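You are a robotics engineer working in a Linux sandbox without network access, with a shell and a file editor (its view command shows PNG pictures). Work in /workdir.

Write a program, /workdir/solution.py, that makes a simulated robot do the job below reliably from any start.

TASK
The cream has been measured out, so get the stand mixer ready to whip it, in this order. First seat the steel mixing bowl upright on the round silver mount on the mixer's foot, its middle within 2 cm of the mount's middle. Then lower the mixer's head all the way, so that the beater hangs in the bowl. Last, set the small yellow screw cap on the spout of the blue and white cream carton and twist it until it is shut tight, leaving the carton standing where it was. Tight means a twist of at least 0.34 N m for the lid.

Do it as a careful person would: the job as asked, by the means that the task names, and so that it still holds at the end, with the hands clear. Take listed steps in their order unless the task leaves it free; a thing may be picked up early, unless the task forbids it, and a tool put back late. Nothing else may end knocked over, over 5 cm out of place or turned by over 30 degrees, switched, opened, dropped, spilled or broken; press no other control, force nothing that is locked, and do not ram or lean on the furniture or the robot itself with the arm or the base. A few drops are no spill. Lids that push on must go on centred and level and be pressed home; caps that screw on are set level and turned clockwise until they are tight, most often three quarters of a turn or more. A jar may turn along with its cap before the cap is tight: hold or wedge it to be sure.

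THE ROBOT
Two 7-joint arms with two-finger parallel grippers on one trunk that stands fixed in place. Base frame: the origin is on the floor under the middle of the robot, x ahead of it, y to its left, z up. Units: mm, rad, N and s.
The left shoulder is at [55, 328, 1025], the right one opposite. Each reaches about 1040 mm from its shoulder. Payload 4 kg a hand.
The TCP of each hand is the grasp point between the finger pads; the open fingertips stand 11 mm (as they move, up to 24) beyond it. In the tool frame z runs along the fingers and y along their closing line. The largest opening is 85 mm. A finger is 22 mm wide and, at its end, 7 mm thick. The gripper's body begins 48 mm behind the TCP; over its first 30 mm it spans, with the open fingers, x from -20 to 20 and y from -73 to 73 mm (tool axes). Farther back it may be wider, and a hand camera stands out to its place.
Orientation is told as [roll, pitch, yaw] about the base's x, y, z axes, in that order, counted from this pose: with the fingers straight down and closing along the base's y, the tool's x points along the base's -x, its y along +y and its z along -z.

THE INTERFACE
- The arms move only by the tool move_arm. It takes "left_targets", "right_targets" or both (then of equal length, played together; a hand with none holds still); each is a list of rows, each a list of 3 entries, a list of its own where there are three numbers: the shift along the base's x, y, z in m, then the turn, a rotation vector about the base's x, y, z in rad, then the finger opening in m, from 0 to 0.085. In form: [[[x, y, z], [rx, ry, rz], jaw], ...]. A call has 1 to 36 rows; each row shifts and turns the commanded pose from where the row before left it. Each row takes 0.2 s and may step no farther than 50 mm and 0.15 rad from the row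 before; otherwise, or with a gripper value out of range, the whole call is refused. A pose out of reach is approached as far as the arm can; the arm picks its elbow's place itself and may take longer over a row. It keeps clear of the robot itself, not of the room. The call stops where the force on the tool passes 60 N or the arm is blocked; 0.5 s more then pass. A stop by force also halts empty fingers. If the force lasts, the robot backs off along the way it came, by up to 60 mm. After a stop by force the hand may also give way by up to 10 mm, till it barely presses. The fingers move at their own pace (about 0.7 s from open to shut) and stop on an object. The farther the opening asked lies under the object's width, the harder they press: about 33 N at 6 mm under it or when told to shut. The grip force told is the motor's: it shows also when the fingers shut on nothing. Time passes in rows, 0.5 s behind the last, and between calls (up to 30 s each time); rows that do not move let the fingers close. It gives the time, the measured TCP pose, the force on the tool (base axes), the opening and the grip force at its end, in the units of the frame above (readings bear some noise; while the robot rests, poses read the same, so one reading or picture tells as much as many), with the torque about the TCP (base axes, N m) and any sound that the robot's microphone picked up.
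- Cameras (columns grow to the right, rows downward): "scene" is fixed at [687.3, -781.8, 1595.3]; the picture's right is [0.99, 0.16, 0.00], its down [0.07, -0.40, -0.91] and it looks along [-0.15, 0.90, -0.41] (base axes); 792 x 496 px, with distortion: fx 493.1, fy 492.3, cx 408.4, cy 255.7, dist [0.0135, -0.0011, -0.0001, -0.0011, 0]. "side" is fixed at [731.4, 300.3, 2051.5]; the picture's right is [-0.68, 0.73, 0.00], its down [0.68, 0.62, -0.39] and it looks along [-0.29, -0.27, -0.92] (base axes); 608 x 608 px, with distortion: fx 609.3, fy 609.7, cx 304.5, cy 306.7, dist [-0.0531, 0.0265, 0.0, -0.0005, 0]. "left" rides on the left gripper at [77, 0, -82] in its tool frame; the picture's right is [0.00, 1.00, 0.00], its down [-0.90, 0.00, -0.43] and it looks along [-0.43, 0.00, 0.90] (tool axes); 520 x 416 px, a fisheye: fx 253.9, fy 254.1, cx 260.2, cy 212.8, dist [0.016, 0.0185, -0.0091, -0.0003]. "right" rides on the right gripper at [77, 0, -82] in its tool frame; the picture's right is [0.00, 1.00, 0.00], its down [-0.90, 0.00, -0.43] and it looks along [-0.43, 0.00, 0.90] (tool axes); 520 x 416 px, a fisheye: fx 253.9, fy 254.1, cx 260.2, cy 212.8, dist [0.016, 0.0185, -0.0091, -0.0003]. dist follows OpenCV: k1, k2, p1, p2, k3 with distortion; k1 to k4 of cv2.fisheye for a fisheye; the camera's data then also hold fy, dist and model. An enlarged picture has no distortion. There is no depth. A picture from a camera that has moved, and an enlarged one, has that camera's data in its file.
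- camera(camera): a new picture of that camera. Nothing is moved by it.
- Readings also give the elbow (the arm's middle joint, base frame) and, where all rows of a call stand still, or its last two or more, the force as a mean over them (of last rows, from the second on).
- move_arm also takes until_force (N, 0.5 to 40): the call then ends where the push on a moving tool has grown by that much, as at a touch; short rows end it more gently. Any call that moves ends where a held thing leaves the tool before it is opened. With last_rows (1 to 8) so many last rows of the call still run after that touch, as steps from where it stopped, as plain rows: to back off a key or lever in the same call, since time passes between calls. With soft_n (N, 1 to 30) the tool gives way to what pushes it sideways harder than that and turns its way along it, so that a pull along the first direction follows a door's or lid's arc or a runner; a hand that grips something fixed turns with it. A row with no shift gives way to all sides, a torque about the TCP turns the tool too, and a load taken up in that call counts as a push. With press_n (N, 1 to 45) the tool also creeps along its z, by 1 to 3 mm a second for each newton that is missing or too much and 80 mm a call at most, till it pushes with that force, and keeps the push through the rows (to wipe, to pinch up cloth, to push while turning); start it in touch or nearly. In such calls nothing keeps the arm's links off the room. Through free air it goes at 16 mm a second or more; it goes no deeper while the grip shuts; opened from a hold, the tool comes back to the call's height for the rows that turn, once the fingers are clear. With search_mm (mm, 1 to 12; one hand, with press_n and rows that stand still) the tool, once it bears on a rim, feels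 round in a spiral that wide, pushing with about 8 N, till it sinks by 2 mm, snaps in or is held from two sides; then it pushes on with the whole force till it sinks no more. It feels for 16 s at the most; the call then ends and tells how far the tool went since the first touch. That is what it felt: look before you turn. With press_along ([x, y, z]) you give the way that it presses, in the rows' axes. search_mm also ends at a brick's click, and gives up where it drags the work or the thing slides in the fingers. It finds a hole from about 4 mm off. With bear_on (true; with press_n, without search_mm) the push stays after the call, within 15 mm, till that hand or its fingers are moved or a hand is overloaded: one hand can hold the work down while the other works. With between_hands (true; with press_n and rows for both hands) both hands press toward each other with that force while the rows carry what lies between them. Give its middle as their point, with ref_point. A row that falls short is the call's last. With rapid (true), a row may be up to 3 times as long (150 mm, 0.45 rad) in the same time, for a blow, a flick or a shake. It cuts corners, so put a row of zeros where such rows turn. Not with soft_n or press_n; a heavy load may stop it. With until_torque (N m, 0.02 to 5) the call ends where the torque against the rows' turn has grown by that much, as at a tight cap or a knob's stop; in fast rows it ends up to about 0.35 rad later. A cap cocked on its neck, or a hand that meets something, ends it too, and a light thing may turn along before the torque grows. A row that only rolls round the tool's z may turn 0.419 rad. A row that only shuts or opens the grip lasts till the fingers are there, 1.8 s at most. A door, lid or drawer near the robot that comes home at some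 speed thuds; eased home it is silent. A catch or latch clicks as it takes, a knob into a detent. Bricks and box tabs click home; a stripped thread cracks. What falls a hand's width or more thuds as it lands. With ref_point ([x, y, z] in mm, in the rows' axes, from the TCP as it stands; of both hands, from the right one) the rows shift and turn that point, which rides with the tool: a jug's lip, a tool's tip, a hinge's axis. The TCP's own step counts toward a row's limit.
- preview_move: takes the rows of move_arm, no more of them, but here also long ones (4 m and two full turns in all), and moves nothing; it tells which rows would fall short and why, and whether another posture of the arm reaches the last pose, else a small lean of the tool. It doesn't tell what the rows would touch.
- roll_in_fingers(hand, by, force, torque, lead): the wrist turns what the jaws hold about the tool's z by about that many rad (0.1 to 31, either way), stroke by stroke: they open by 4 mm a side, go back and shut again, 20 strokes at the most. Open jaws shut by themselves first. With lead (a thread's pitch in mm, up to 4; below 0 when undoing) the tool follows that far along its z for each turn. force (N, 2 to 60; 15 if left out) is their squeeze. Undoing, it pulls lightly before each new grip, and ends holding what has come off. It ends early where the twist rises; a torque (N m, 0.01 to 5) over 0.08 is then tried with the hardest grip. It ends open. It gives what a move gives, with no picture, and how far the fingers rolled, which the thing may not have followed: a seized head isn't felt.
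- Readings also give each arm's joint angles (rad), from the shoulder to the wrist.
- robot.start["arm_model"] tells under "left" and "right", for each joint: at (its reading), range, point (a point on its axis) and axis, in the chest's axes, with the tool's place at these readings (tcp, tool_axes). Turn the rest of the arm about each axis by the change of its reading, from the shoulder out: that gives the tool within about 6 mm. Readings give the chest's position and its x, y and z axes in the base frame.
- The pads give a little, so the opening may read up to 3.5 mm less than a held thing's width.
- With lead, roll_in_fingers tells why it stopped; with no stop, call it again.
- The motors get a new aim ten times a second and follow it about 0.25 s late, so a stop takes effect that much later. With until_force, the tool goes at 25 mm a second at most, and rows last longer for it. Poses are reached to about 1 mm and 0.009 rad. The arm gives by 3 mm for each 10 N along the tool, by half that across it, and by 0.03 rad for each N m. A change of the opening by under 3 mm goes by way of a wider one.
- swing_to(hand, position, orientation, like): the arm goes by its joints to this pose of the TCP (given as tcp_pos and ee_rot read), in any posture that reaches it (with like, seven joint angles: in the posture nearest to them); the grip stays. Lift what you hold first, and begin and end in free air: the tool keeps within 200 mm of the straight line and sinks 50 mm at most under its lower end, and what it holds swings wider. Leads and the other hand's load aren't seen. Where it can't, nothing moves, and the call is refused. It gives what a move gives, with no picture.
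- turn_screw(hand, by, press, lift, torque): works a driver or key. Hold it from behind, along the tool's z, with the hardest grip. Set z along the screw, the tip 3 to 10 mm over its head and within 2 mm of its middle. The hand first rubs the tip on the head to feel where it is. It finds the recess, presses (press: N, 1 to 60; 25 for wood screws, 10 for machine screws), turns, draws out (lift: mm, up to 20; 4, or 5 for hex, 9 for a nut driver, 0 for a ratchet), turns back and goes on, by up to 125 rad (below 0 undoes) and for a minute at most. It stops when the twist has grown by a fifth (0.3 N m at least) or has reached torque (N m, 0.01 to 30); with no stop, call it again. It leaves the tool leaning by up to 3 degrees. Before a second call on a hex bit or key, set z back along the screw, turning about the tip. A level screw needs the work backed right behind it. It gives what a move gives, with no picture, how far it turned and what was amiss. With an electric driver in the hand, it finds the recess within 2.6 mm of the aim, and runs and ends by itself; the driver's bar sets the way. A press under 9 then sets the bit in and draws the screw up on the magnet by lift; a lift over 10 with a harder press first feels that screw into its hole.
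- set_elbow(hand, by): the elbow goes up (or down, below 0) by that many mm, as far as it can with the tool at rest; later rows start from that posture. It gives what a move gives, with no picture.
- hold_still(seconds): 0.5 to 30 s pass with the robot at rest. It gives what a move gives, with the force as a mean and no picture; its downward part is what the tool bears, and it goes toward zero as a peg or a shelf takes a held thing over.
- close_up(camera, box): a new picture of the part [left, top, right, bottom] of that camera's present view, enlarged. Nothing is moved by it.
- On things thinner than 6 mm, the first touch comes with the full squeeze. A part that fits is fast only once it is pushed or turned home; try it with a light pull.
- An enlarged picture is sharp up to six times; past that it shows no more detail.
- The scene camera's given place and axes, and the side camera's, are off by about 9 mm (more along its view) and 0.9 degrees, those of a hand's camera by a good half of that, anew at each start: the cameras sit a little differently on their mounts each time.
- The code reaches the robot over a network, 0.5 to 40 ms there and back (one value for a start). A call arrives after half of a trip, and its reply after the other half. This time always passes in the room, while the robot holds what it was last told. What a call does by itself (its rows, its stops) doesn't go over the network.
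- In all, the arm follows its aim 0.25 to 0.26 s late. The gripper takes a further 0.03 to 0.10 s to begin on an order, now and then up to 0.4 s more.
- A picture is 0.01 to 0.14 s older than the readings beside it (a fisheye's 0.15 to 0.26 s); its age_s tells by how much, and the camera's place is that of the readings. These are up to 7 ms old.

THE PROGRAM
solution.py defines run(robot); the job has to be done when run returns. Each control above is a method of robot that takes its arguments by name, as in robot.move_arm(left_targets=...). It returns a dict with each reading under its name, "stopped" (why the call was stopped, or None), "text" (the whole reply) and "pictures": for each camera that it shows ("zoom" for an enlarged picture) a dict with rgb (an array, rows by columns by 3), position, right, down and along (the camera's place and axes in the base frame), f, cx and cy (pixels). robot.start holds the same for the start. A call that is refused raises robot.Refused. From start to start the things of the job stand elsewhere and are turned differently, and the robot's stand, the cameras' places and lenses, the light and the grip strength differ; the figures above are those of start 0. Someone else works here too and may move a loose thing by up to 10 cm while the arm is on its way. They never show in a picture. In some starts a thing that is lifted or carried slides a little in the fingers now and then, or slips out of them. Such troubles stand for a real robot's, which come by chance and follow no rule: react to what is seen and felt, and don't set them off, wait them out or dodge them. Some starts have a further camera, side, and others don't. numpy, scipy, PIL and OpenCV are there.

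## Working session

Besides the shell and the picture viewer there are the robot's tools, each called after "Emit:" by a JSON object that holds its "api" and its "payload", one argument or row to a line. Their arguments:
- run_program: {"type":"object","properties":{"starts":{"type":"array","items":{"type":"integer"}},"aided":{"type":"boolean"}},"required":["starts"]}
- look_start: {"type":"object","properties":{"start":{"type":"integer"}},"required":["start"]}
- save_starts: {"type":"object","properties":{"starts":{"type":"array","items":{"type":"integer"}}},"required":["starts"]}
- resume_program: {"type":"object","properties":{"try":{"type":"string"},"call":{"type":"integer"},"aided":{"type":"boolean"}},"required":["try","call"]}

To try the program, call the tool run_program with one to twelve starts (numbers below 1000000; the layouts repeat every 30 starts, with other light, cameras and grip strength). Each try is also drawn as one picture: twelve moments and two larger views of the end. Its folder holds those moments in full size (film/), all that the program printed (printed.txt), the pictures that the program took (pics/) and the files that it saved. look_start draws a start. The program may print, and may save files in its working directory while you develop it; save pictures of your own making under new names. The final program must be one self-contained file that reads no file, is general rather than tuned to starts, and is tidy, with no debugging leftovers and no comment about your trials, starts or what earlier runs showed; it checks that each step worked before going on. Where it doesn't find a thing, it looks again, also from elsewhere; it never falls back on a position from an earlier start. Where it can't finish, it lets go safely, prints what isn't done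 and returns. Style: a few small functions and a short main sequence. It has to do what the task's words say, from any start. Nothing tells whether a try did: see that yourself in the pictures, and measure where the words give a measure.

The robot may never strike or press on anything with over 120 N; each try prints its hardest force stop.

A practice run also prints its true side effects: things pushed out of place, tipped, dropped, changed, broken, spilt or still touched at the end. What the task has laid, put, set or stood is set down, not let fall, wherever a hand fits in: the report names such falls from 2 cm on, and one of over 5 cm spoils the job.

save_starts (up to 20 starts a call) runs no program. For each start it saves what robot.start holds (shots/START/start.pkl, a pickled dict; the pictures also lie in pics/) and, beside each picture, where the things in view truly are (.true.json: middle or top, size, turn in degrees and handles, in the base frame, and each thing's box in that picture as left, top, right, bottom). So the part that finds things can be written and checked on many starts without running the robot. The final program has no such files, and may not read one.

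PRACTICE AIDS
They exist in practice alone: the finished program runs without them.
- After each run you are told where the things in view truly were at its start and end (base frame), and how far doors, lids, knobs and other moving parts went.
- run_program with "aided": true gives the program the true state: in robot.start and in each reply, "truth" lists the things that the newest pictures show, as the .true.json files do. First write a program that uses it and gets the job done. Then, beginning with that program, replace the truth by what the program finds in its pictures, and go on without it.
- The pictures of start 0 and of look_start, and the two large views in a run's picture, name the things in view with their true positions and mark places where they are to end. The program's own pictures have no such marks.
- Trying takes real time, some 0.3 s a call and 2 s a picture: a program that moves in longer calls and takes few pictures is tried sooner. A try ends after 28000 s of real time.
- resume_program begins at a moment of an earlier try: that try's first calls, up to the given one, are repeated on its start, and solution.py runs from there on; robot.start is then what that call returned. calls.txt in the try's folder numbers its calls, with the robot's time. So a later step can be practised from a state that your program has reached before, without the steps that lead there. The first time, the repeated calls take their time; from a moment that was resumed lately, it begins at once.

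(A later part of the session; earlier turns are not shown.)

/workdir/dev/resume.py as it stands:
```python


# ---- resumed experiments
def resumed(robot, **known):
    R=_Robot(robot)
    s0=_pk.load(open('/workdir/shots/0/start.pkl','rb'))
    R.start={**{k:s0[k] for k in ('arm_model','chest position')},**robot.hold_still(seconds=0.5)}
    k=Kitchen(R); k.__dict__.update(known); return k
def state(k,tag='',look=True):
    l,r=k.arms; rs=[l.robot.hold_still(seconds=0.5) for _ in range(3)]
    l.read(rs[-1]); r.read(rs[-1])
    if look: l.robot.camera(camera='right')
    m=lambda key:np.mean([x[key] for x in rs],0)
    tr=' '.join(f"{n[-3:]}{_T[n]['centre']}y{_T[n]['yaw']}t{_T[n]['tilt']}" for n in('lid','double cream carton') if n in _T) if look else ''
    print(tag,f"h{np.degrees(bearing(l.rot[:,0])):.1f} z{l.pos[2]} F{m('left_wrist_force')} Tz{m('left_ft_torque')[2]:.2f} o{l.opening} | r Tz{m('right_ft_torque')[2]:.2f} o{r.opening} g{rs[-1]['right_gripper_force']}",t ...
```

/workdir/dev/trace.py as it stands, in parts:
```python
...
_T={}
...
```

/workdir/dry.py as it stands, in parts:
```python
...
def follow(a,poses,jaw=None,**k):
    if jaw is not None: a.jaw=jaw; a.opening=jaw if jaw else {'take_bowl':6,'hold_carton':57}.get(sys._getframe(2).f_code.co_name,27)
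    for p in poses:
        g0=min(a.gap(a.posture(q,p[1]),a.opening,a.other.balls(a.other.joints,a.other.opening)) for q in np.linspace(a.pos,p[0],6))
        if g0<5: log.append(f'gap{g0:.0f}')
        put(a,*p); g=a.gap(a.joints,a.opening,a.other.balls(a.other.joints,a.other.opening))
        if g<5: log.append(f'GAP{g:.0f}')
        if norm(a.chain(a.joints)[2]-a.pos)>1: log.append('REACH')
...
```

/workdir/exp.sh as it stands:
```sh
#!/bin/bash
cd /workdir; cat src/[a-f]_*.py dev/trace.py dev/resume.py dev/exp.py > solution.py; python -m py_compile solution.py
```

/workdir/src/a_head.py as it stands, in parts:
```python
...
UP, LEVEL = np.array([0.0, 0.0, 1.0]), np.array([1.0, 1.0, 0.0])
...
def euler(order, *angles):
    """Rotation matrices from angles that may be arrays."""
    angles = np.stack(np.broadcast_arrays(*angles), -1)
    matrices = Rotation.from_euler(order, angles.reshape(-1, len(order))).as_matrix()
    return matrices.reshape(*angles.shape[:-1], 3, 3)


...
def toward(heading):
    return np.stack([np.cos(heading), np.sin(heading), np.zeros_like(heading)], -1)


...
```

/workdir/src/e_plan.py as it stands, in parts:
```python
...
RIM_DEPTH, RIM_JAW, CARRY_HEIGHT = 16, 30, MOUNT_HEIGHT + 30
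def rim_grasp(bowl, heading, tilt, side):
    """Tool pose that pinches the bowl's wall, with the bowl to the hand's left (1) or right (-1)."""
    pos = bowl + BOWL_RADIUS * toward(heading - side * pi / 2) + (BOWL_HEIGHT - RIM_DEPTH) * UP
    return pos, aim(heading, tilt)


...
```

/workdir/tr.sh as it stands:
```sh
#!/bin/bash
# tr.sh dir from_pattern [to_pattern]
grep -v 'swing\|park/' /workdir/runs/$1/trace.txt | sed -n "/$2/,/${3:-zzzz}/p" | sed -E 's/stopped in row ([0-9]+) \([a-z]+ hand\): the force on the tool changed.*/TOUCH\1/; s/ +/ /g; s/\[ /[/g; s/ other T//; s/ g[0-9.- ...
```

Emit:
{"api": "run_program", "payload": {
  "starts": [30,33,32,16],
  "aided": true
}}

```text
start 30: the program ran to its end; ended at 446 s after 265 calls; force stops 0; side effects: none; picture: runs/018_start30/film.png
truly, at the start (base frame, mm): mixer bowl middle [515.0, -223.0, 985.0], turned 90.0 degrees; stand mixer middle [688.0, 20.0, 1022.0], turned -90.0 degrees; stand mixer head middle [784.0, 20.0, 1272.0], turned to 50.0 degrees (shut 0.0, open 50.0); double cream carton middle [599.0, 285.0, 976.0], turned 67.0 degrees; microwave door middle [606.0, -494.0, 1061.0], turned to 0.0 degrees (shut 0.0, open 100.0); stand mixer beater middle [614.0, 20.0, 1234.0], turned to 0.0 degrees (shut 0.0, open 180.0); lid middle [720.0, 240.0, 915.0], turned 90.0 degrees
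truly, at the end (base frame, mm): mixer bowl middle [606.0, 31.0, 1026.0], turned 131.0 degrees; stand mixer middle [688.0, 20.0, 1022.0], turned -90.0 degrees; stand mixer head middle [699.0, 20.0, 1196.0], turned to -0.0 degrees (shut 0.0, open 50.0); double cream carton middle [599.0, 286.0, 976.0], turned 70.0 degrees; microwave door middle [606.0, -494.0, 1061.0], turned to 0.0 degrees (shut 0.0, open 100.0)
truly, parts that move: stand mixer head turns from 0 (shut) to 50 (open) degrees: 50 at the start, -0 to 50 on the way, -0 at the end; microwave door turns from 0 (shut) to 100 (open) degrees: 0 at the start, 0 to 0 on the way, 0 at the end; stand mixer beater turns from 0 (shut) to 180 (open) degrees: 0 at the start, 0 to 0 on the way, 0 at the end; microwave turntable turns from 0 (shut) to 90 (open) degrees: 0 at the start, 0 to 0 on the way, 0 at the end; microwave time dial turns from 0 (shut) to 330 (open) degrees: -0 at the start, -0 to -0 on the way, -0 at the end; microwave stop button slides from 0 (shut) to 2 (open) mm: -0 at the start, -0 to -0 on the way, -0 at the end; stand mixer speed dial turns from 0 (shut) to 120 (open) degrees: 0 at the start, 0 to 0 on the way, 0 at the end; microwave start button slides from 0 (shut) to 2 (open) mm: -0 at the start, -0 to -0 on the way, -0 at the end
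The bowl is seated, 3 mm from the mount's middle.
The head is down.
The cap is tight: 0.51 N m after 265 degrees.

start 33: the program ran to its end; ended at 627 s after 361 calls; force stops 0; side effects: none; picture: runs/018_start33/film.png
truly, at the start (base frame, mm): mixer bowl middle [503.0, -244.0, 985.0], turned 90.0 degrees; stand mixer middle [688.0, 20.0, 1022.0], turned -90.0 degrees; stand mixer head middle [784.0, 20.0, 1272.0], turned to 50.0 degrees (shut 0.0, open 50.0); double cream carton middle [461.0, 214.0, 976.0], turned -91.0 degrees; microwave door middle [606.0, -494.0, 1061.0], turned to 0.0 degrees (shut 0.0, open 100.0); stand mixer beater middle [614.0, 20.0, 1234.0], turned to 0.0 degrees (shut 0.0, open 180.0); lid middle [720.0, 240.0, 915.0], turned 90.0 degrees
truly, at the end (base frame, mm): mixer bowl middle [609.0, 37.0, 1026.0], turned 154.0 degrees; stand mixer middle [688.0, 20.0, 1022.0], turned -90.0 degrees; stand mixer head middle [699.0, 20.0, 1196.0], turned to -0.0 degrees (shut 0.0, open 50.0); double cream carton middle [462.0, 215.0, 976.0], turned -85.0 degrees; microwave door middle [606.0, -494.0, 1061.0], turned to 0.0 degrees (shut 0.0, open 100.0); lid middle [457.0, 231.0, 1042.0], turned 169.0 degrees
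truly, parts that move: stand mixer head turns from 0 (shut) to 50 (open) degrees: 50 at the start, -0 to 50 on the way, -0 at the end; microwave door turns from 0 (shut) to 100 (open) degrees: 0 at the start, 0 to 0 on the way, 0 at the end; stand mixer beater turns from 0 (shut) to 180 (open) degrees: 0 at the start, 0 to 0 on the way, 0 at the end; microwave time dial turns from 0 (shut) to 330 (open) degrees: -0 at the start, -0 to -0 on the way, -0 at the end; microwave stop button slides from 0 (shut) to 2 (open) mm: -0 at the start, -0 to -0 on the way, -0 at the end; microwave turntable turns from 0 (shut) to 90 (open) degrees: 0 at the start, 0 to 0 on the way, 0 at the end; microwave start button slides from 0 (shut) to 2 (open) mm: -0 at the start, -0 to -0 on the way, -0 at the end; stand mixer speed dial turns from 0 (shut) to 120 (open) degrees: 0 at the start, 0 to 0 on the way, 0 at the end
The bowl is seated, 11 mm from the mount's middle.
The head is down.
Trouble: the cap did not go onto the spout
Trouble: the cap is not where it was expected
Trouble: it found no way there; nothing moved
Trouble: the cap is not where it was expected

start 32: the program ran to its end; ended at 445 s after 271 calls; force stops 0; side effects: none; picture: runs/018_start32/film.png
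truly, at the start (base frame, mm): mixer bowl middle [515.0, -323.0, 985.0], turned 90.0 degrees; stand mixer middle [688.0, -80.0, 1022.0], turned -90.0 degrees; stand mixer head middle [784.0, -80.0, 1272.0], turned to 50.0 degrees (shut 0.0, open 50.0); double cream carton middle [801.0, 118.0, 976.0], turned -134.0 degrees; microwave door middle [606.0, -594.0, 1061.0], turned to 0.0 degrees (shut 0.0, open 100.0); stand mixer beater middle [614.0, -80.0, 1234.0], turned to 0.0 degrees (shut 0.0, open 180.0)
truly, at the end (base frame, mm): mixer bowl middle [609.0, -67.0, 1026.0], turned 138.0 degrees; stand mixer middle [688.0, -80.0, 1022.0], turned -90.0 degrees; stand mixer head middle [699.0, -80.0, 1196.0], turned to -0.0 degrees (shut 0.0, open 50.0); double cream carton middle [801.0, 118.0, 976.0], turned -134.0 degrees; microwave door middle [606.0, -594.0, 1061.0], turned to 0.0 degrees (shut 0.0, open 100.0)
truly, parts that move: stand mixer head turns from 0 (shut) to 50 (open) degrees: 50 at the start, -0 to 50 on the way, -0 at the end; microwave door turns from 0 (shut) to 100 (open) degrees: 0 at the start, 0 to 0 on the way, 0 at the end; stand mixer beater turns from 0 (shut) to 180 (open) degrees: 0 at the start, 0 to 0 on the way, 0 at the end; stand mixer speed dial turns from 0 (shut) to 120 (open) degrees: 0 at the start, 0 to 0 on the way, 0 at the end; microwave turntable turns from 0 (shut) to 90 (open) degrees: 0 at the start, 0 to 0 on the way, 0 at the end; microwave time dial turns from 0 (shut) to 330 (open) degrees: -0 at the start, -0 to -0 on the way, -0 at the end; microwave stop button slides from 0 (shut) to 2 (open) mm: -0 at the start, -0 to -0 on the way, -0 at the end; microwave start button slides from 0 (shut) to 2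 (open) mm: -0 at the start, -0 to -0 on the way, -0 at the end
The bowl is seated, 4 mm from the mount's middle.
The head is down.
The cap is tight: 0.46 N m after 265 degrees.

start 16: the program ran to its end; ended at 515 s after 292 calls; force stops 0; side effects: none; picture: runs/018_start16/film.png
truly, at the start (base frame, mm): mixer bowl middle [449.0, -290.0, 985.0], turned 90.0 degrees; stand mixer middle [738.0, -76.0, 1022.0], turned -17.0 degrees; stand mixer head middle [766.0, 16.0, 1272.0], turned to 49.9 degrees (shut 0.0, open 50.0); double cream carton middle [561.0, 223.0, 976.0], turned -111.0 degrees; microwave door middle [556.0, -544.0, 1061.0], turned to 0.0 degrees (shut 0.0, open 100.0); lid middle [670.0, 190.0, 915.0], turned 90.0 degrees; stand mixer beater middle [716.0, -147.0, 1234.0], turned to 0.0 degrees (shut 0.0, open 180.0)
truly, at the end (base frame, mm): mixer bowl middle [740.0, -137.0, 1026.0], turned 42.0 degrees; stand mixer middle [738.0, -76.0, 1022.0], turned -17.0 degrees; stand mixer head middle [741.0, -66.0, 1196.0], turned to -0.0 degrees (shut 0.0, open 50.0); double cream carton middle [561.0, 224.0, 976.0], turned -108.0 degrees; microwave door middle [556.0, -544.0, 1061.0], turned to 0.0 degrees (shut 0.0, open 100.0)
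truly, parts that move: stand mixer head turns from 0 (shut) to 50 (open) degrees: 49.9 at the start, -0 to 49.9 on the way, -0 at the end; microwave door turns from 0 (shut) to 100 (open) degrees: 0 at the start, 0 to 0 on the way, 0 at the end; stand mixer beater turns from 0 (shut) to 180 (open) degrees: 0 at the start, 0 to 0 on the way, 0 at the end; microwave time dial turns from 0 (shut) to 330 (open) degrees: -0 at the start, -0 to -0 on the way, -0 at the end; microwave turntable turns from 0 (shut) to 90 (open) degrees: 0 at the start, 0 to 0 on the way, 0 at the end; tap spout turns from 0 (shut) to 60 (open) degrees: 0 at the start, 0 to 0 on the way, 0 at the end; tap lever turns from 0 (shut) to 40 (open) degrees: -0 at the start, -0 to -0 on the way, -0 at the end
Trouble: the bowl did not get to the mount
The bowl is seated, 12 mm from the mount's middle.
The head is down.
The cap is tight: 0.55 N m after 265 degrees.
```

```bash
cd /workdir; W=170 ./tr.sh 018_start33 plan_cap '!! FAILED' | grep -v 'find/search'; echo;  W=170 ./tr.sh 018_start16 plan_bowl_rel 'plan_head' | grep -v 'find/search'
```

```text
 plan_cap right 20.0 twist [40. 90. 70.] hold [-84. 82.] 60.0
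#102 202.2 l grip [318.7 496.6 1379.1] F[0. -0.6 -0.1] T[-0.04, 0.01, 0.0] o84.9
#109 220.1 l travel/glide [445.8 345.5 989. ] F[-0.7 0.5 0.3] T[-0.02, 0.05, 0.01] o84.9
#110 221.2 r take_cap/grip [318.3 -496.8 1378.6] F[0.2 0.7 -0.4] T[0.01, 0.01, -0.02] o38.4
#116 238.6 r take_cap/travel/glide [705.2 241.9 981.4] F[0. 0.8 -0.1] T[0.0, 0.02, -0.01] o38.4
 see cap r 0.89 [720. 240.4 910.5] 0 err[0. 0.4] true z915.0 yaw90.0 tilt0
 see cap r 0.27 [719.6 241.2 910.5] 0 err[-0.4 1.2] true z915.0 yaw90.0 tilt0
#119 241.8 r take_cap/glide [712.1 237.8 952.6] F[0.6 -0.2 -0.4] T[0.01, -0.01, -0.01] o38.4
 see cap r 0.89 [719.6 241.2 910.5] 0 err[-0.4 1.2] true z915.0 yaw90.0 tilt0
 see cap r 0.29 [720.8 240.4 910.5] 0 err[0.8 0.4] true z915.0 yaw90.0 tilt0
#122 244.0 r take_cap [713. 237.5 949.7] F[0. 0. 0.3] T[-0.01, -0.03, 0.0] o38.4
#123 247.1 r take_cap/touch_down [713.6 238.1 934.6] F[-0.5 0.2 0.9] T[-0.05, -0.01, 0.0] o38.4 TOUCH13
#124 248.2 r take_cap [712.6 236.8 937.6] F[0.1 -0.6 0.7] T[0.0, 0.01, 0.01] o38.4
#125 249.8 r take_cap/grip [712.6 236.8 937.6] F[-0.3 0.3 0.3] T[-0.05, 0.02, -0.01] o27.0
#126 252.5 r take_cap [712.4 238.6 981.4] F[0.4 -0.3 0.4] T[-0.02, 0.03, 0.03] o27.0
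#127 255.8 r travel/glide [652.4 238.3 981.2] F[-0.2 -0.4 0.3] T[-0.02, 0.03, 0.0] o27.0
#131 266.7 r travel/glide [459.2 173.4 1110.6] F[-0.6 -0.3 0. ] T[0.03, 0.02, 0.03] o27.0
 see carton r 0.56 [461.6 216. 910.5] 0 err[0.6 2. ] true z976.0 yaw-91.0 tilt0
 see carton r 0.23 [462. 214.8 910.5] -7 err[1. 0.8] true z976.0 yaw-91.0 tilt0
#134 271.7 l hold_carton/glide [455.3 273.2 978.8] F[0.1 0.2 -0.6] T[-0.01, 0.01, -0.02] o84.9
 see carton l 0.21 [460. 226.8 910.5] 20 err[-1. 12.8] true z976.0 yaw-91.0 tilt0
 see carton r 0.56 [462. 214.8 910.5] 0 err[1. 0.8] true z976.0 yaw-91.0 tilt0
 see carton r 0.23 [462. 214.8 910.5] -5 err[1. 0.8] true z976.0 yaw-91.0 tilt0
#139 277.2 l hold_carton/glide [462.1 215. 970.2] F[0.2 -0.5 -0.6] T[-0.03, -0.01, 0.01] o84.9
 see carton l 0.40 [458. 226.8 910.5] 40 err[-3. 12.8] true z976.0 yaw-91.0 tilt0
 see carton l 0.17 [458.4 227.2 910.5] 45 err[-2.6 13.2] true z976.0 yaw-91.0 tilt0
#142 279.8 l hold_carton/grip [462. 215.2 970.6] F[-0.3 0.9 0.9] T[-0.03, 0.03, -0.03] o55.6
 see cap r 0.83 [460.8 180.2 1083.3] 0 err[1.8 -0.8] true z1088.0 yaw163.0 tilt1
 see cap r 0.30 [460. 181.8 1083.3] 0 err[1. 0.8] true z1088.0 yaw163.0 tilt1
 see carton l 0.40 [458.4 229.2 910.5] 40 err[-3.6 14.2] true z976.0 yaw-85.0 tilt0
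 see carton l 0.17 [458.8 228.8 910.5] 47 err[-3.2 13.8] true z976.0 yaw-85.0 tilt0
#147 284.1 r set_cap [458. 220. 1076.5] F[-1.2 0.7 0.2] T[0.0, -0.03, 0.03] o27.0
#148 285.2 r set_cap [458. 219.9 1076.6] F[0.9 0.1 -0.6] T[-0.02, -0.01, 0.01] o27.0
#149 287.0 r set_cap/touch_down [458.3 219.9 1070.8] F[0. -0.5 1.1] T[0.01, 0.02, 0.03] o27.0 TOUCH6
#150 304.2 r set_cap [458.1 220.8 1070.4] F[0. -0.1 7.1] T[-0.04, 0.04, 0.02] o27.0 the right tool went since the first touch: [-0.2, 0.6, -0.1]
!! FAILED the cap did not go onto the spout
 plan_cap left -120.0 twist [45. -70. 50.] hold [30. 82.] 60.0
#200 379.6 r grip [318.4 -497.4 1379. ] F[0.3 0.1 -0.2] T[0.03, 0.06, 0.03] o84.8
#207 396.5 r travel/glide [384.9 167.5 984.2] F[-0.8 -0.4 0. ] T[0.01, -0.01, 0.0] o84.8
#208 398.1 l take_cap/grip [318.4 497.2 1378.4] F[-0.1 -0.4 0.3] T[0.01, 0.05, 0.01] o38.3
#213 409.5 l take_cap/travel/glide [492.6 258.2 982.7] F[0.2 0.1 0.8] T[0.03, -0.03, 0.0] o38.3
 see cap l 0.00 [481.6 258.8 910.5] 0 err[24.6 27.8] true z1042.0 yaw169.0 tilt38
 see cap r 0.08 [475.6 236.8 910.5] 0 err[18.6 5.8] true z1042.0 yaw169.0 tilt38
!! FAILED the cap is not where it was expected
 plan_cap right 90.0 twist [25. 110. 70.] hold [-78. 82.] 60.0
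#291 514.9 l grip [543.2 238.7 1361.1] F[-0.4 -0.4 0.8] T[-0.04, 0.0, -0.02] o85.4
 see carton l 0.54 [463.2 216. 910.5] 0 err[1.2 1. ] true z976.0 yaw-85.0 tilt0
 see carton l 0.23 [465.2 214. 910.5] 5 err[3.2 -1. ] true z976.0 yaw-85.0 tilt0
 see cap l 0.00 [423.6 363.6 910.5] 0 err[-33.4 132.6] true z1042.0 yaw169.0 tilt38
 see cap 0.00 [413.6 349.6 910.5] 0 err[-43.4 118.6] true z1042.0 yaw169.0 tilt38
 see cap 0.43 [486. 248. 910.5] 0 err[29. 17.] true z1042.0 yaw169.0 tilt38
 see cap 0.21 [487.6 248.8 910.5] 0 err[30.6 17.8] true z1042.0 yaw169.0 tilt38
 best screw on the cap ease 7
 plan_cap left -120.0 twist [45. -70. 50.] hold [30. 82.] 60.0
#333 567.2 r grip [318.1 -496.9 1379.1] F[-0.1 0.1 -0.5] T[0.03, 0.02, 0.01] o84.8
#340 584.2 r travel/glide [385.3 167.5 983.1] F[0.4 -0.1 0.7] T[0.01, 0.03, 0.0] o84.8
#341 586.0 l take_cap/grip [318.4 497.2 1378.5] F[0. -0.4 0.3] T[0.03, -0.03, -0.04] o37.6
#346 597.4 l take_cap/travel/glide [492.4 257.6 980.9] F[0. 0.7 0.4] T[0.03, 0.01, 0.01] o37.6
 see cap l 0.00 [477.6 242.8 910.5] 0 err[20.6 11.8] true z1042.0 yaw169.0 tilt38
 see cap r 0.08 [475.6 236.8 910.5] 0 err[18.6 5.8] true z1042.0 yaw169.0 tilt38
!! FAILED the cap is not where it was expected

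 plan_bowl_release [30. 46.] -1.0
 best carry the bowl ease 18
 plan_bowl_pick 80.0 [402.8 -278.7 909.3]
#45 71.6 r take_bowl/grip [353.3 -235.1 1420.9] F[-0.2 0.5 -0.1] T[-0.02, 0.03, -0.03] o30.0
 see bowl r 0.67 [448. -308. 909.3] 0 err[-1. 0.5] true z985.0 yaw90.0 tilt0
#50 80.4 r take_bowl/glide [350.3 -290.7 1087.9] F[1. 0.1 -0.6] T[0.03, -0.02, 0.03] o30.0
 load r F[0.5 0.2 -0.1] T[1. -0. 1.]
#54 86.2 r take_bowl/glide [350.5 -290.7 1044.1] F[1.9 -0.9 1.8] T[-0.08, -0.01, 0.08] o30.0
#55 87.8 r take_bowl/grip [350.7 -290.6 1043.9] F[1.1 0.6 0.3] T[-0.04, 0.13, 0.04] o6.7
#56 89.7 r take_bowl [352.3 -290.2 1067.1] F[0. 0.2 -7.1] T[0.12, 0.68, 0.01] o6.3
 load r F[-0.2 -0.5 -7.6] T[14. 67. 0.]
#60 103.0 r carry_bowl [416.9 -191.9 1114.5] F[0. 0. -7.] T[0.3, 0.64, -0.02] o5.4 TOUCH26
#61 108.0 r carry_bowl [351.6 -289.1 1115.3] F[-0.3 0.2 -7.2] T[0.09, 0.67, 0.0] o5.4
#62 114.5 r carry_bowl/set_bowl_down/touch_down [350.7 -290.2 1059.6] F[0.3 0.5 -7.1] T[0.1, 0.58, 0.01] o5.4 TOUCH30
#63 116.7 r carry_bowl/set_bowl_down [358.7 -288.9 1064.5] F[-15.7 2.1 -6.3] T[0.05, 0.47, -0.47] o5.4
#64 118.5 r carry_bowl/set_bowl_down [357.8 -291. 1059.1] F[-2.6 -0.2 -6.6] T[0.01, 0.53, -0.1] o5.4 TOUCH6
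!! FAILED the bowl did not get to the mount
#66 122.0 r grip [358.6 -291.1 1058.6] F[-1.7 -0.1 -0.1] T[-0.03, 0.01, -0.02] o25.8
 see mixer r 0.65 [716. -144. 909.3] 0 err[-2.1 -3. ] true z1022.0 yaw-17.0 tilt0
 see bowl r 0.87 [444. -308. 909.3] 0 err[1.3 -0.5] true z985.0 yaw89.0 tilt0
 see carton l 0.65 [560.8 224.8 909.3] -20 err[-0.2 1.8] true z976.0 yaw-111.0 tilt0
 see carton l 0.24 [559.2 225.2 909.3] -20 err[-1.8 2.2] true z976.0 yaw-111.0 tilt0
 best seat the bowl ease 14
 plan_bowl_release [30. 46.] -1.0
 best carry the bowl ease 18
 plan_bowl_pick 80.0 [398.8 -278.7 909.3]
#77 138.1 r take_bowl/grip [318.2 -497.1 1378.3] F[-0.4 0.2 0.2] T[-0.02, 0.01, -0.04] o30.1
 see bowl r 0.64 [442. -306. 909.3] 0 err[-0.7 1.5] true z985.0 yaw89.0 tilt0
#82 147.8 r take_bowl/glide [345.8 -288.8 1089. ] F[0.2 0. 0. ] T[0.01, 0.0, 0.0] o30.1
 load r F[0.2 0.1 0.4] T[0. 0. 1.]
#86 153.6 r take_bowl/glide [342.3 -287.5 1041.7] F[1.3 1. 0.5] T[-0.03, 0.02, 0.1] o30.1
#87 155.2 r take_bowl/grip [342.4 -287.7 1041.9] F[1.6 0. 0.4] T[-0.08, -0.04, 0.01] o7.1
#88 157.3 r take_bowl [345.7 -290. 1068.3] F[-0.3 0.1 -7.8] T[0.11, 0.63, 0.02] o7.0
 load r F[0.4 -0. -7.4] T[11. 65. -0.]
#92 174.1 r carry_bowl [502.2 -140. 1114.1] F[0.6 0. -7.8] T[0.38, 0.58, 0.01] o3.2
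#93 183.2 r carry_bowl [665.2 -58.3 1113.5] F[-0.8 0.7 -7. ] T[0.53, 0.4, 0.02] o3.2
#94 184.7 r carry_bowl/set_bowl_down/touch_down [665.7 -58.9 1110.1] F[0.1 -0.6 -5.1] T[0.35, 0.34, -0.02] o3.2 TOUCH5
#95 187.2 r carry_bowl/set_bowl_down [679.4 -77.5 1116.3] F[0.5 0.6 -7.7] T[0.53, 0.42, 0.0] o3.6
#96 191.4 r carry_bowl/set_bowl_down [670.7 -67.2 1105.5] F[0.6 -1. 0.1] T[0.1, 0.18, 0.02] o2.8 TOUCH18
#97 194.0 r grip [670. -66.6 1105.5] F[-0.9 -0.6 -0.3] T[-0.01, 0.02, 0.0] o30.2
#98 196.8 r glide [671.6 -67.5 1148.6] F[-0.8 0.2 -0.2] T[-0.02, -0.01, -0.02] o30.2
 see bowl r 0.69 [726. -150. 950.3] 0 err[-0.3 -0.6] true z1026.0 yaw42.0 tilt0
 best lower the head ease 45
 plan_head left [-1.4 0. -1.6]
```

```bash
cd /workdir && grep '^#60 ' runs/018_start16/trace.txt | cut -c1-400; cat > dev/exp.py <<'EOF'
def run(robot):
    k=resumed(robot); l,r=k.arms; r.jaw=0
    first=np.array([442,-306,909.3]); via=np.array([398.8,-278.7,909.3]); mixer=np.array([716,-144,909.3]); heading,last=radians(80),radians(30); hold=(radians(46),-1)
    stops = [(first, heading), *zip(np.linspace(via, mixer, 15), np.linspace(heading, last, 15))]
    for i,(place,turned) in enumerate(stops):
        pose=rim_grasp(place + CARRY_HEIGHT * UP, turned, *hold)
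        s=r.follow([pose],until_force=8)
        rep=r.robot.camera(camera='right'); t=_T['mixer bowl']
        c=np.array(t['centre'])-18.5*toward(radians(t['yaw']))
        print(i,bool(s),'perr',r.pos-pose[0],'rerr',np.degrees(Rotation.from_matrix(r.rot@pose[1].T).as_rotvec()),'o',r.opening,'b',(c-place)@euler('Z',turned),t['yaw']-round(np.degrees(turned)),t['tilt'],np.round(r.joints*10).astype(int))
EOF
./exp.sh
```

```text
#60 103.0 r carry_bowl [ 416.9 -191.9 1114.5] F[ 0.  0. -7.] T[0.3, 0.64, -0.02] o5.4 g41.4 stopped in row 26 (right hand): the force on the tool changed by as much as was asked; the commanded pose now lies on the row's line, as far along as the tool got
```

Emit:
{"api": "resume_program", "payload": {
  "try": "018_start16",
  "call": 88,
  "aided": true
}}

```text
start 16: the program ran to its end; ended at 195 s after 33 calls; force stops 0; side effects: mixer bowl is still touched; picture: runs/019_start16/film.png
truly, at the start (base frame, mm): mixer bowl middle [449.0, -290.0, 985.0], turned 90.0 degrees; stand mixer middle [738.0, -76.0, 1022.0], turned -17.0 degrees; stand mixer head middle [766.0, 16.0, 1272.0], turned to 49.9 degrees (shut 0.0, open 50.0); double cream carton middle [561.0, 223.0, 976.0], turned -111.0 degrees; microwave door middle [556.0, -544.0, 1061.0], turned to 0.0 degrees (shut 0.0, open 100.0); lid middle [670.0, 190.0, 915.0], turned 90.0 degrees; stand mixer beater middle [716.0, -147.0, 1234.0], turned to 0.0 degrees (shut 0.0, open 180.0)
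truly, at the end (base frame, mm): mixer bowl middle [733.0, -126.0, 1032.0], turned 42.0 degrees; stand mixer middle [738.0, -76.0, 1022.0], turned -17.0 degrees; stand mixer head middle [766.0, 16.0, 1272.0], turned to 49.9 degrees (shut 0.0, open 50.0); double cream carton middle [561.0, 223.0, 976.0], turned -111.0 degrees; stand mixer beater middle [716.0, -147.0, 1234.0], turned to 0.0 degrees (shut 0.0, open 180.0); lid middle [670.0, 190.0, 915.0], turned 90.0 degrees; stand mixer cord middle [867.0, 170.0, 951.0]; microwave plug middle [983.0, -280.0, 1080.0], turned -90.0 degrees; stand mixer plug middle [983.0, 160.0, 1080.0], turned -90.0 degrees; microwave cord middle [957.0, -305.0, 953.0]
truly, parts that move: stand mixer head turns from 0 (shut) to 50 (open) degrees: 49.9 at the start, 49.9 to 49.9 on the way, 49.9 at the end; microwave door turns from 0 (shut) to 100 (open) degrees: 0 at the start, 0 to 0 on the way, 0 at the end; stand mixer beater turns from 0 (shut) to 180 (open) degrees: 0 at the start, 0 to 0 on the way, 0 at the end; microwave time dial turns from 0 (shut) to 330 (open) degrees: -0 at the start, -0 to -0 on the way, -0 at the end
0 False perr [-0.2 -0.4 -0.5] rerr [ 0.   0.1 -0. ] o 3.1 b [  3.8   4.4 128.7] 11.0 2 [ -7   0   0  19   7  16 -22]
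1 False perr [-0.4  0.6  0.2] rerr [ 0.1  0.  -0.1] o 3.1 b [  5.5   4.5 128.7] 11.0 2 [ -7  -1   0  20   7  16 -22]
2 False perr [-0.1 -0.8  0.1] rerr [ 0.2  0.1 -0.3] o 3.1 b [  3.7   4.4 128.7] 11.0 2 [ -6  -1   1  20   8  15 -21]
3 False perr [-0.   0.7  0.6] rerr [-0.1 -0.1  0.2] o 3.1 b [  6.1   4.  129.7] 11.0 1 [ -6  -1   1  20   8  14 -20]
4 False perr [-0.1 -0.3 -0.1] rerr [ 0.1  0.  -0.2] o 3.1 b [  4.6   3.8 128.7] 11.0 2 [ -6  -1   2  20   8  13 -19]
5 False perr [-0.1 -0.   0.6] rerr [-0.1 -0.1  0.4] o 3.1 b [  5.9   4.4 129.7] 11.0 2 [ -5  -1   2  20   9  12 -18]
6 False perr [ 0.5  0.4 -1.6] rerr [ 0.   0.3 -0.2] o 3.1 b [  5.4   4.5 126.7] 11.0 2 [ -5  -1   3  20   9  11 -17]
7 False perr [0.2 0.6 1.4] rerr [-0.1 -0.2  0. ] o 3.1 b [  5.5   3.8 130.7] 10.0 2 [ -5   0   3  20   9  10 -16]
8 False perr [ 0.1 -0.7 -0.1] rerr [0.1 0.  0.1] o 3.1 b [  4.8   4.5 128.7] 11.0 2 [ -4   0   4  20   9   9 -15]
9 False perr [ 0.4 -0.2 -0.5] rerr [0.1 0.  0.1] o 3.1 b [  5.2   3.8 128.7] 11.0 2 [ -4   0   4  19   8   8 -13]
10 False perr [-0.8 -0.2  0.8] rerr [-0.  -0.1 -0.4] o 3.1 b [  3.7   4.  129.7] 10.0 2 [ -3   1   4  19   7   7 -12]
11 False perr [-0.6 -0.1 -0.7] rerr [-0.   0.3  0.3] o 3.1 b [  7.3   5.7 123.7] 12.0 3 [ -2   1   4  18   6   6 -10]
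12 False perr [-0.3  1.1 -0.4] rerr [-0.2 -0.2 -0.2] o 3.1 b [  8.    5.4 123.7] 11.0 3 [-1  2  4 18  5  5 -8]
13 False perr [ 1.4  0.4 -0.8] rerr [-0.1 -0.1  0.1] o 3.1 b [  8.9   4.9 122.7] 12.0 3 [ 0  2  3 17  3  5 -6]
14 False perr [0.  0.7 1. ] rerr [ 0.1 -0.2  0. ] o 3.1 b [  8.3   6.  124.7] 11.0 3 [ 2  3  2 16  2  5 -4]
15 False perr [-0.3 -2.5 -1.3] rerr [0.1 0.2 0.1] o 3.1 b [  5.6   3.2 122.7] 12.0 3 [ 3  4  1 15  1  5 -2]
```

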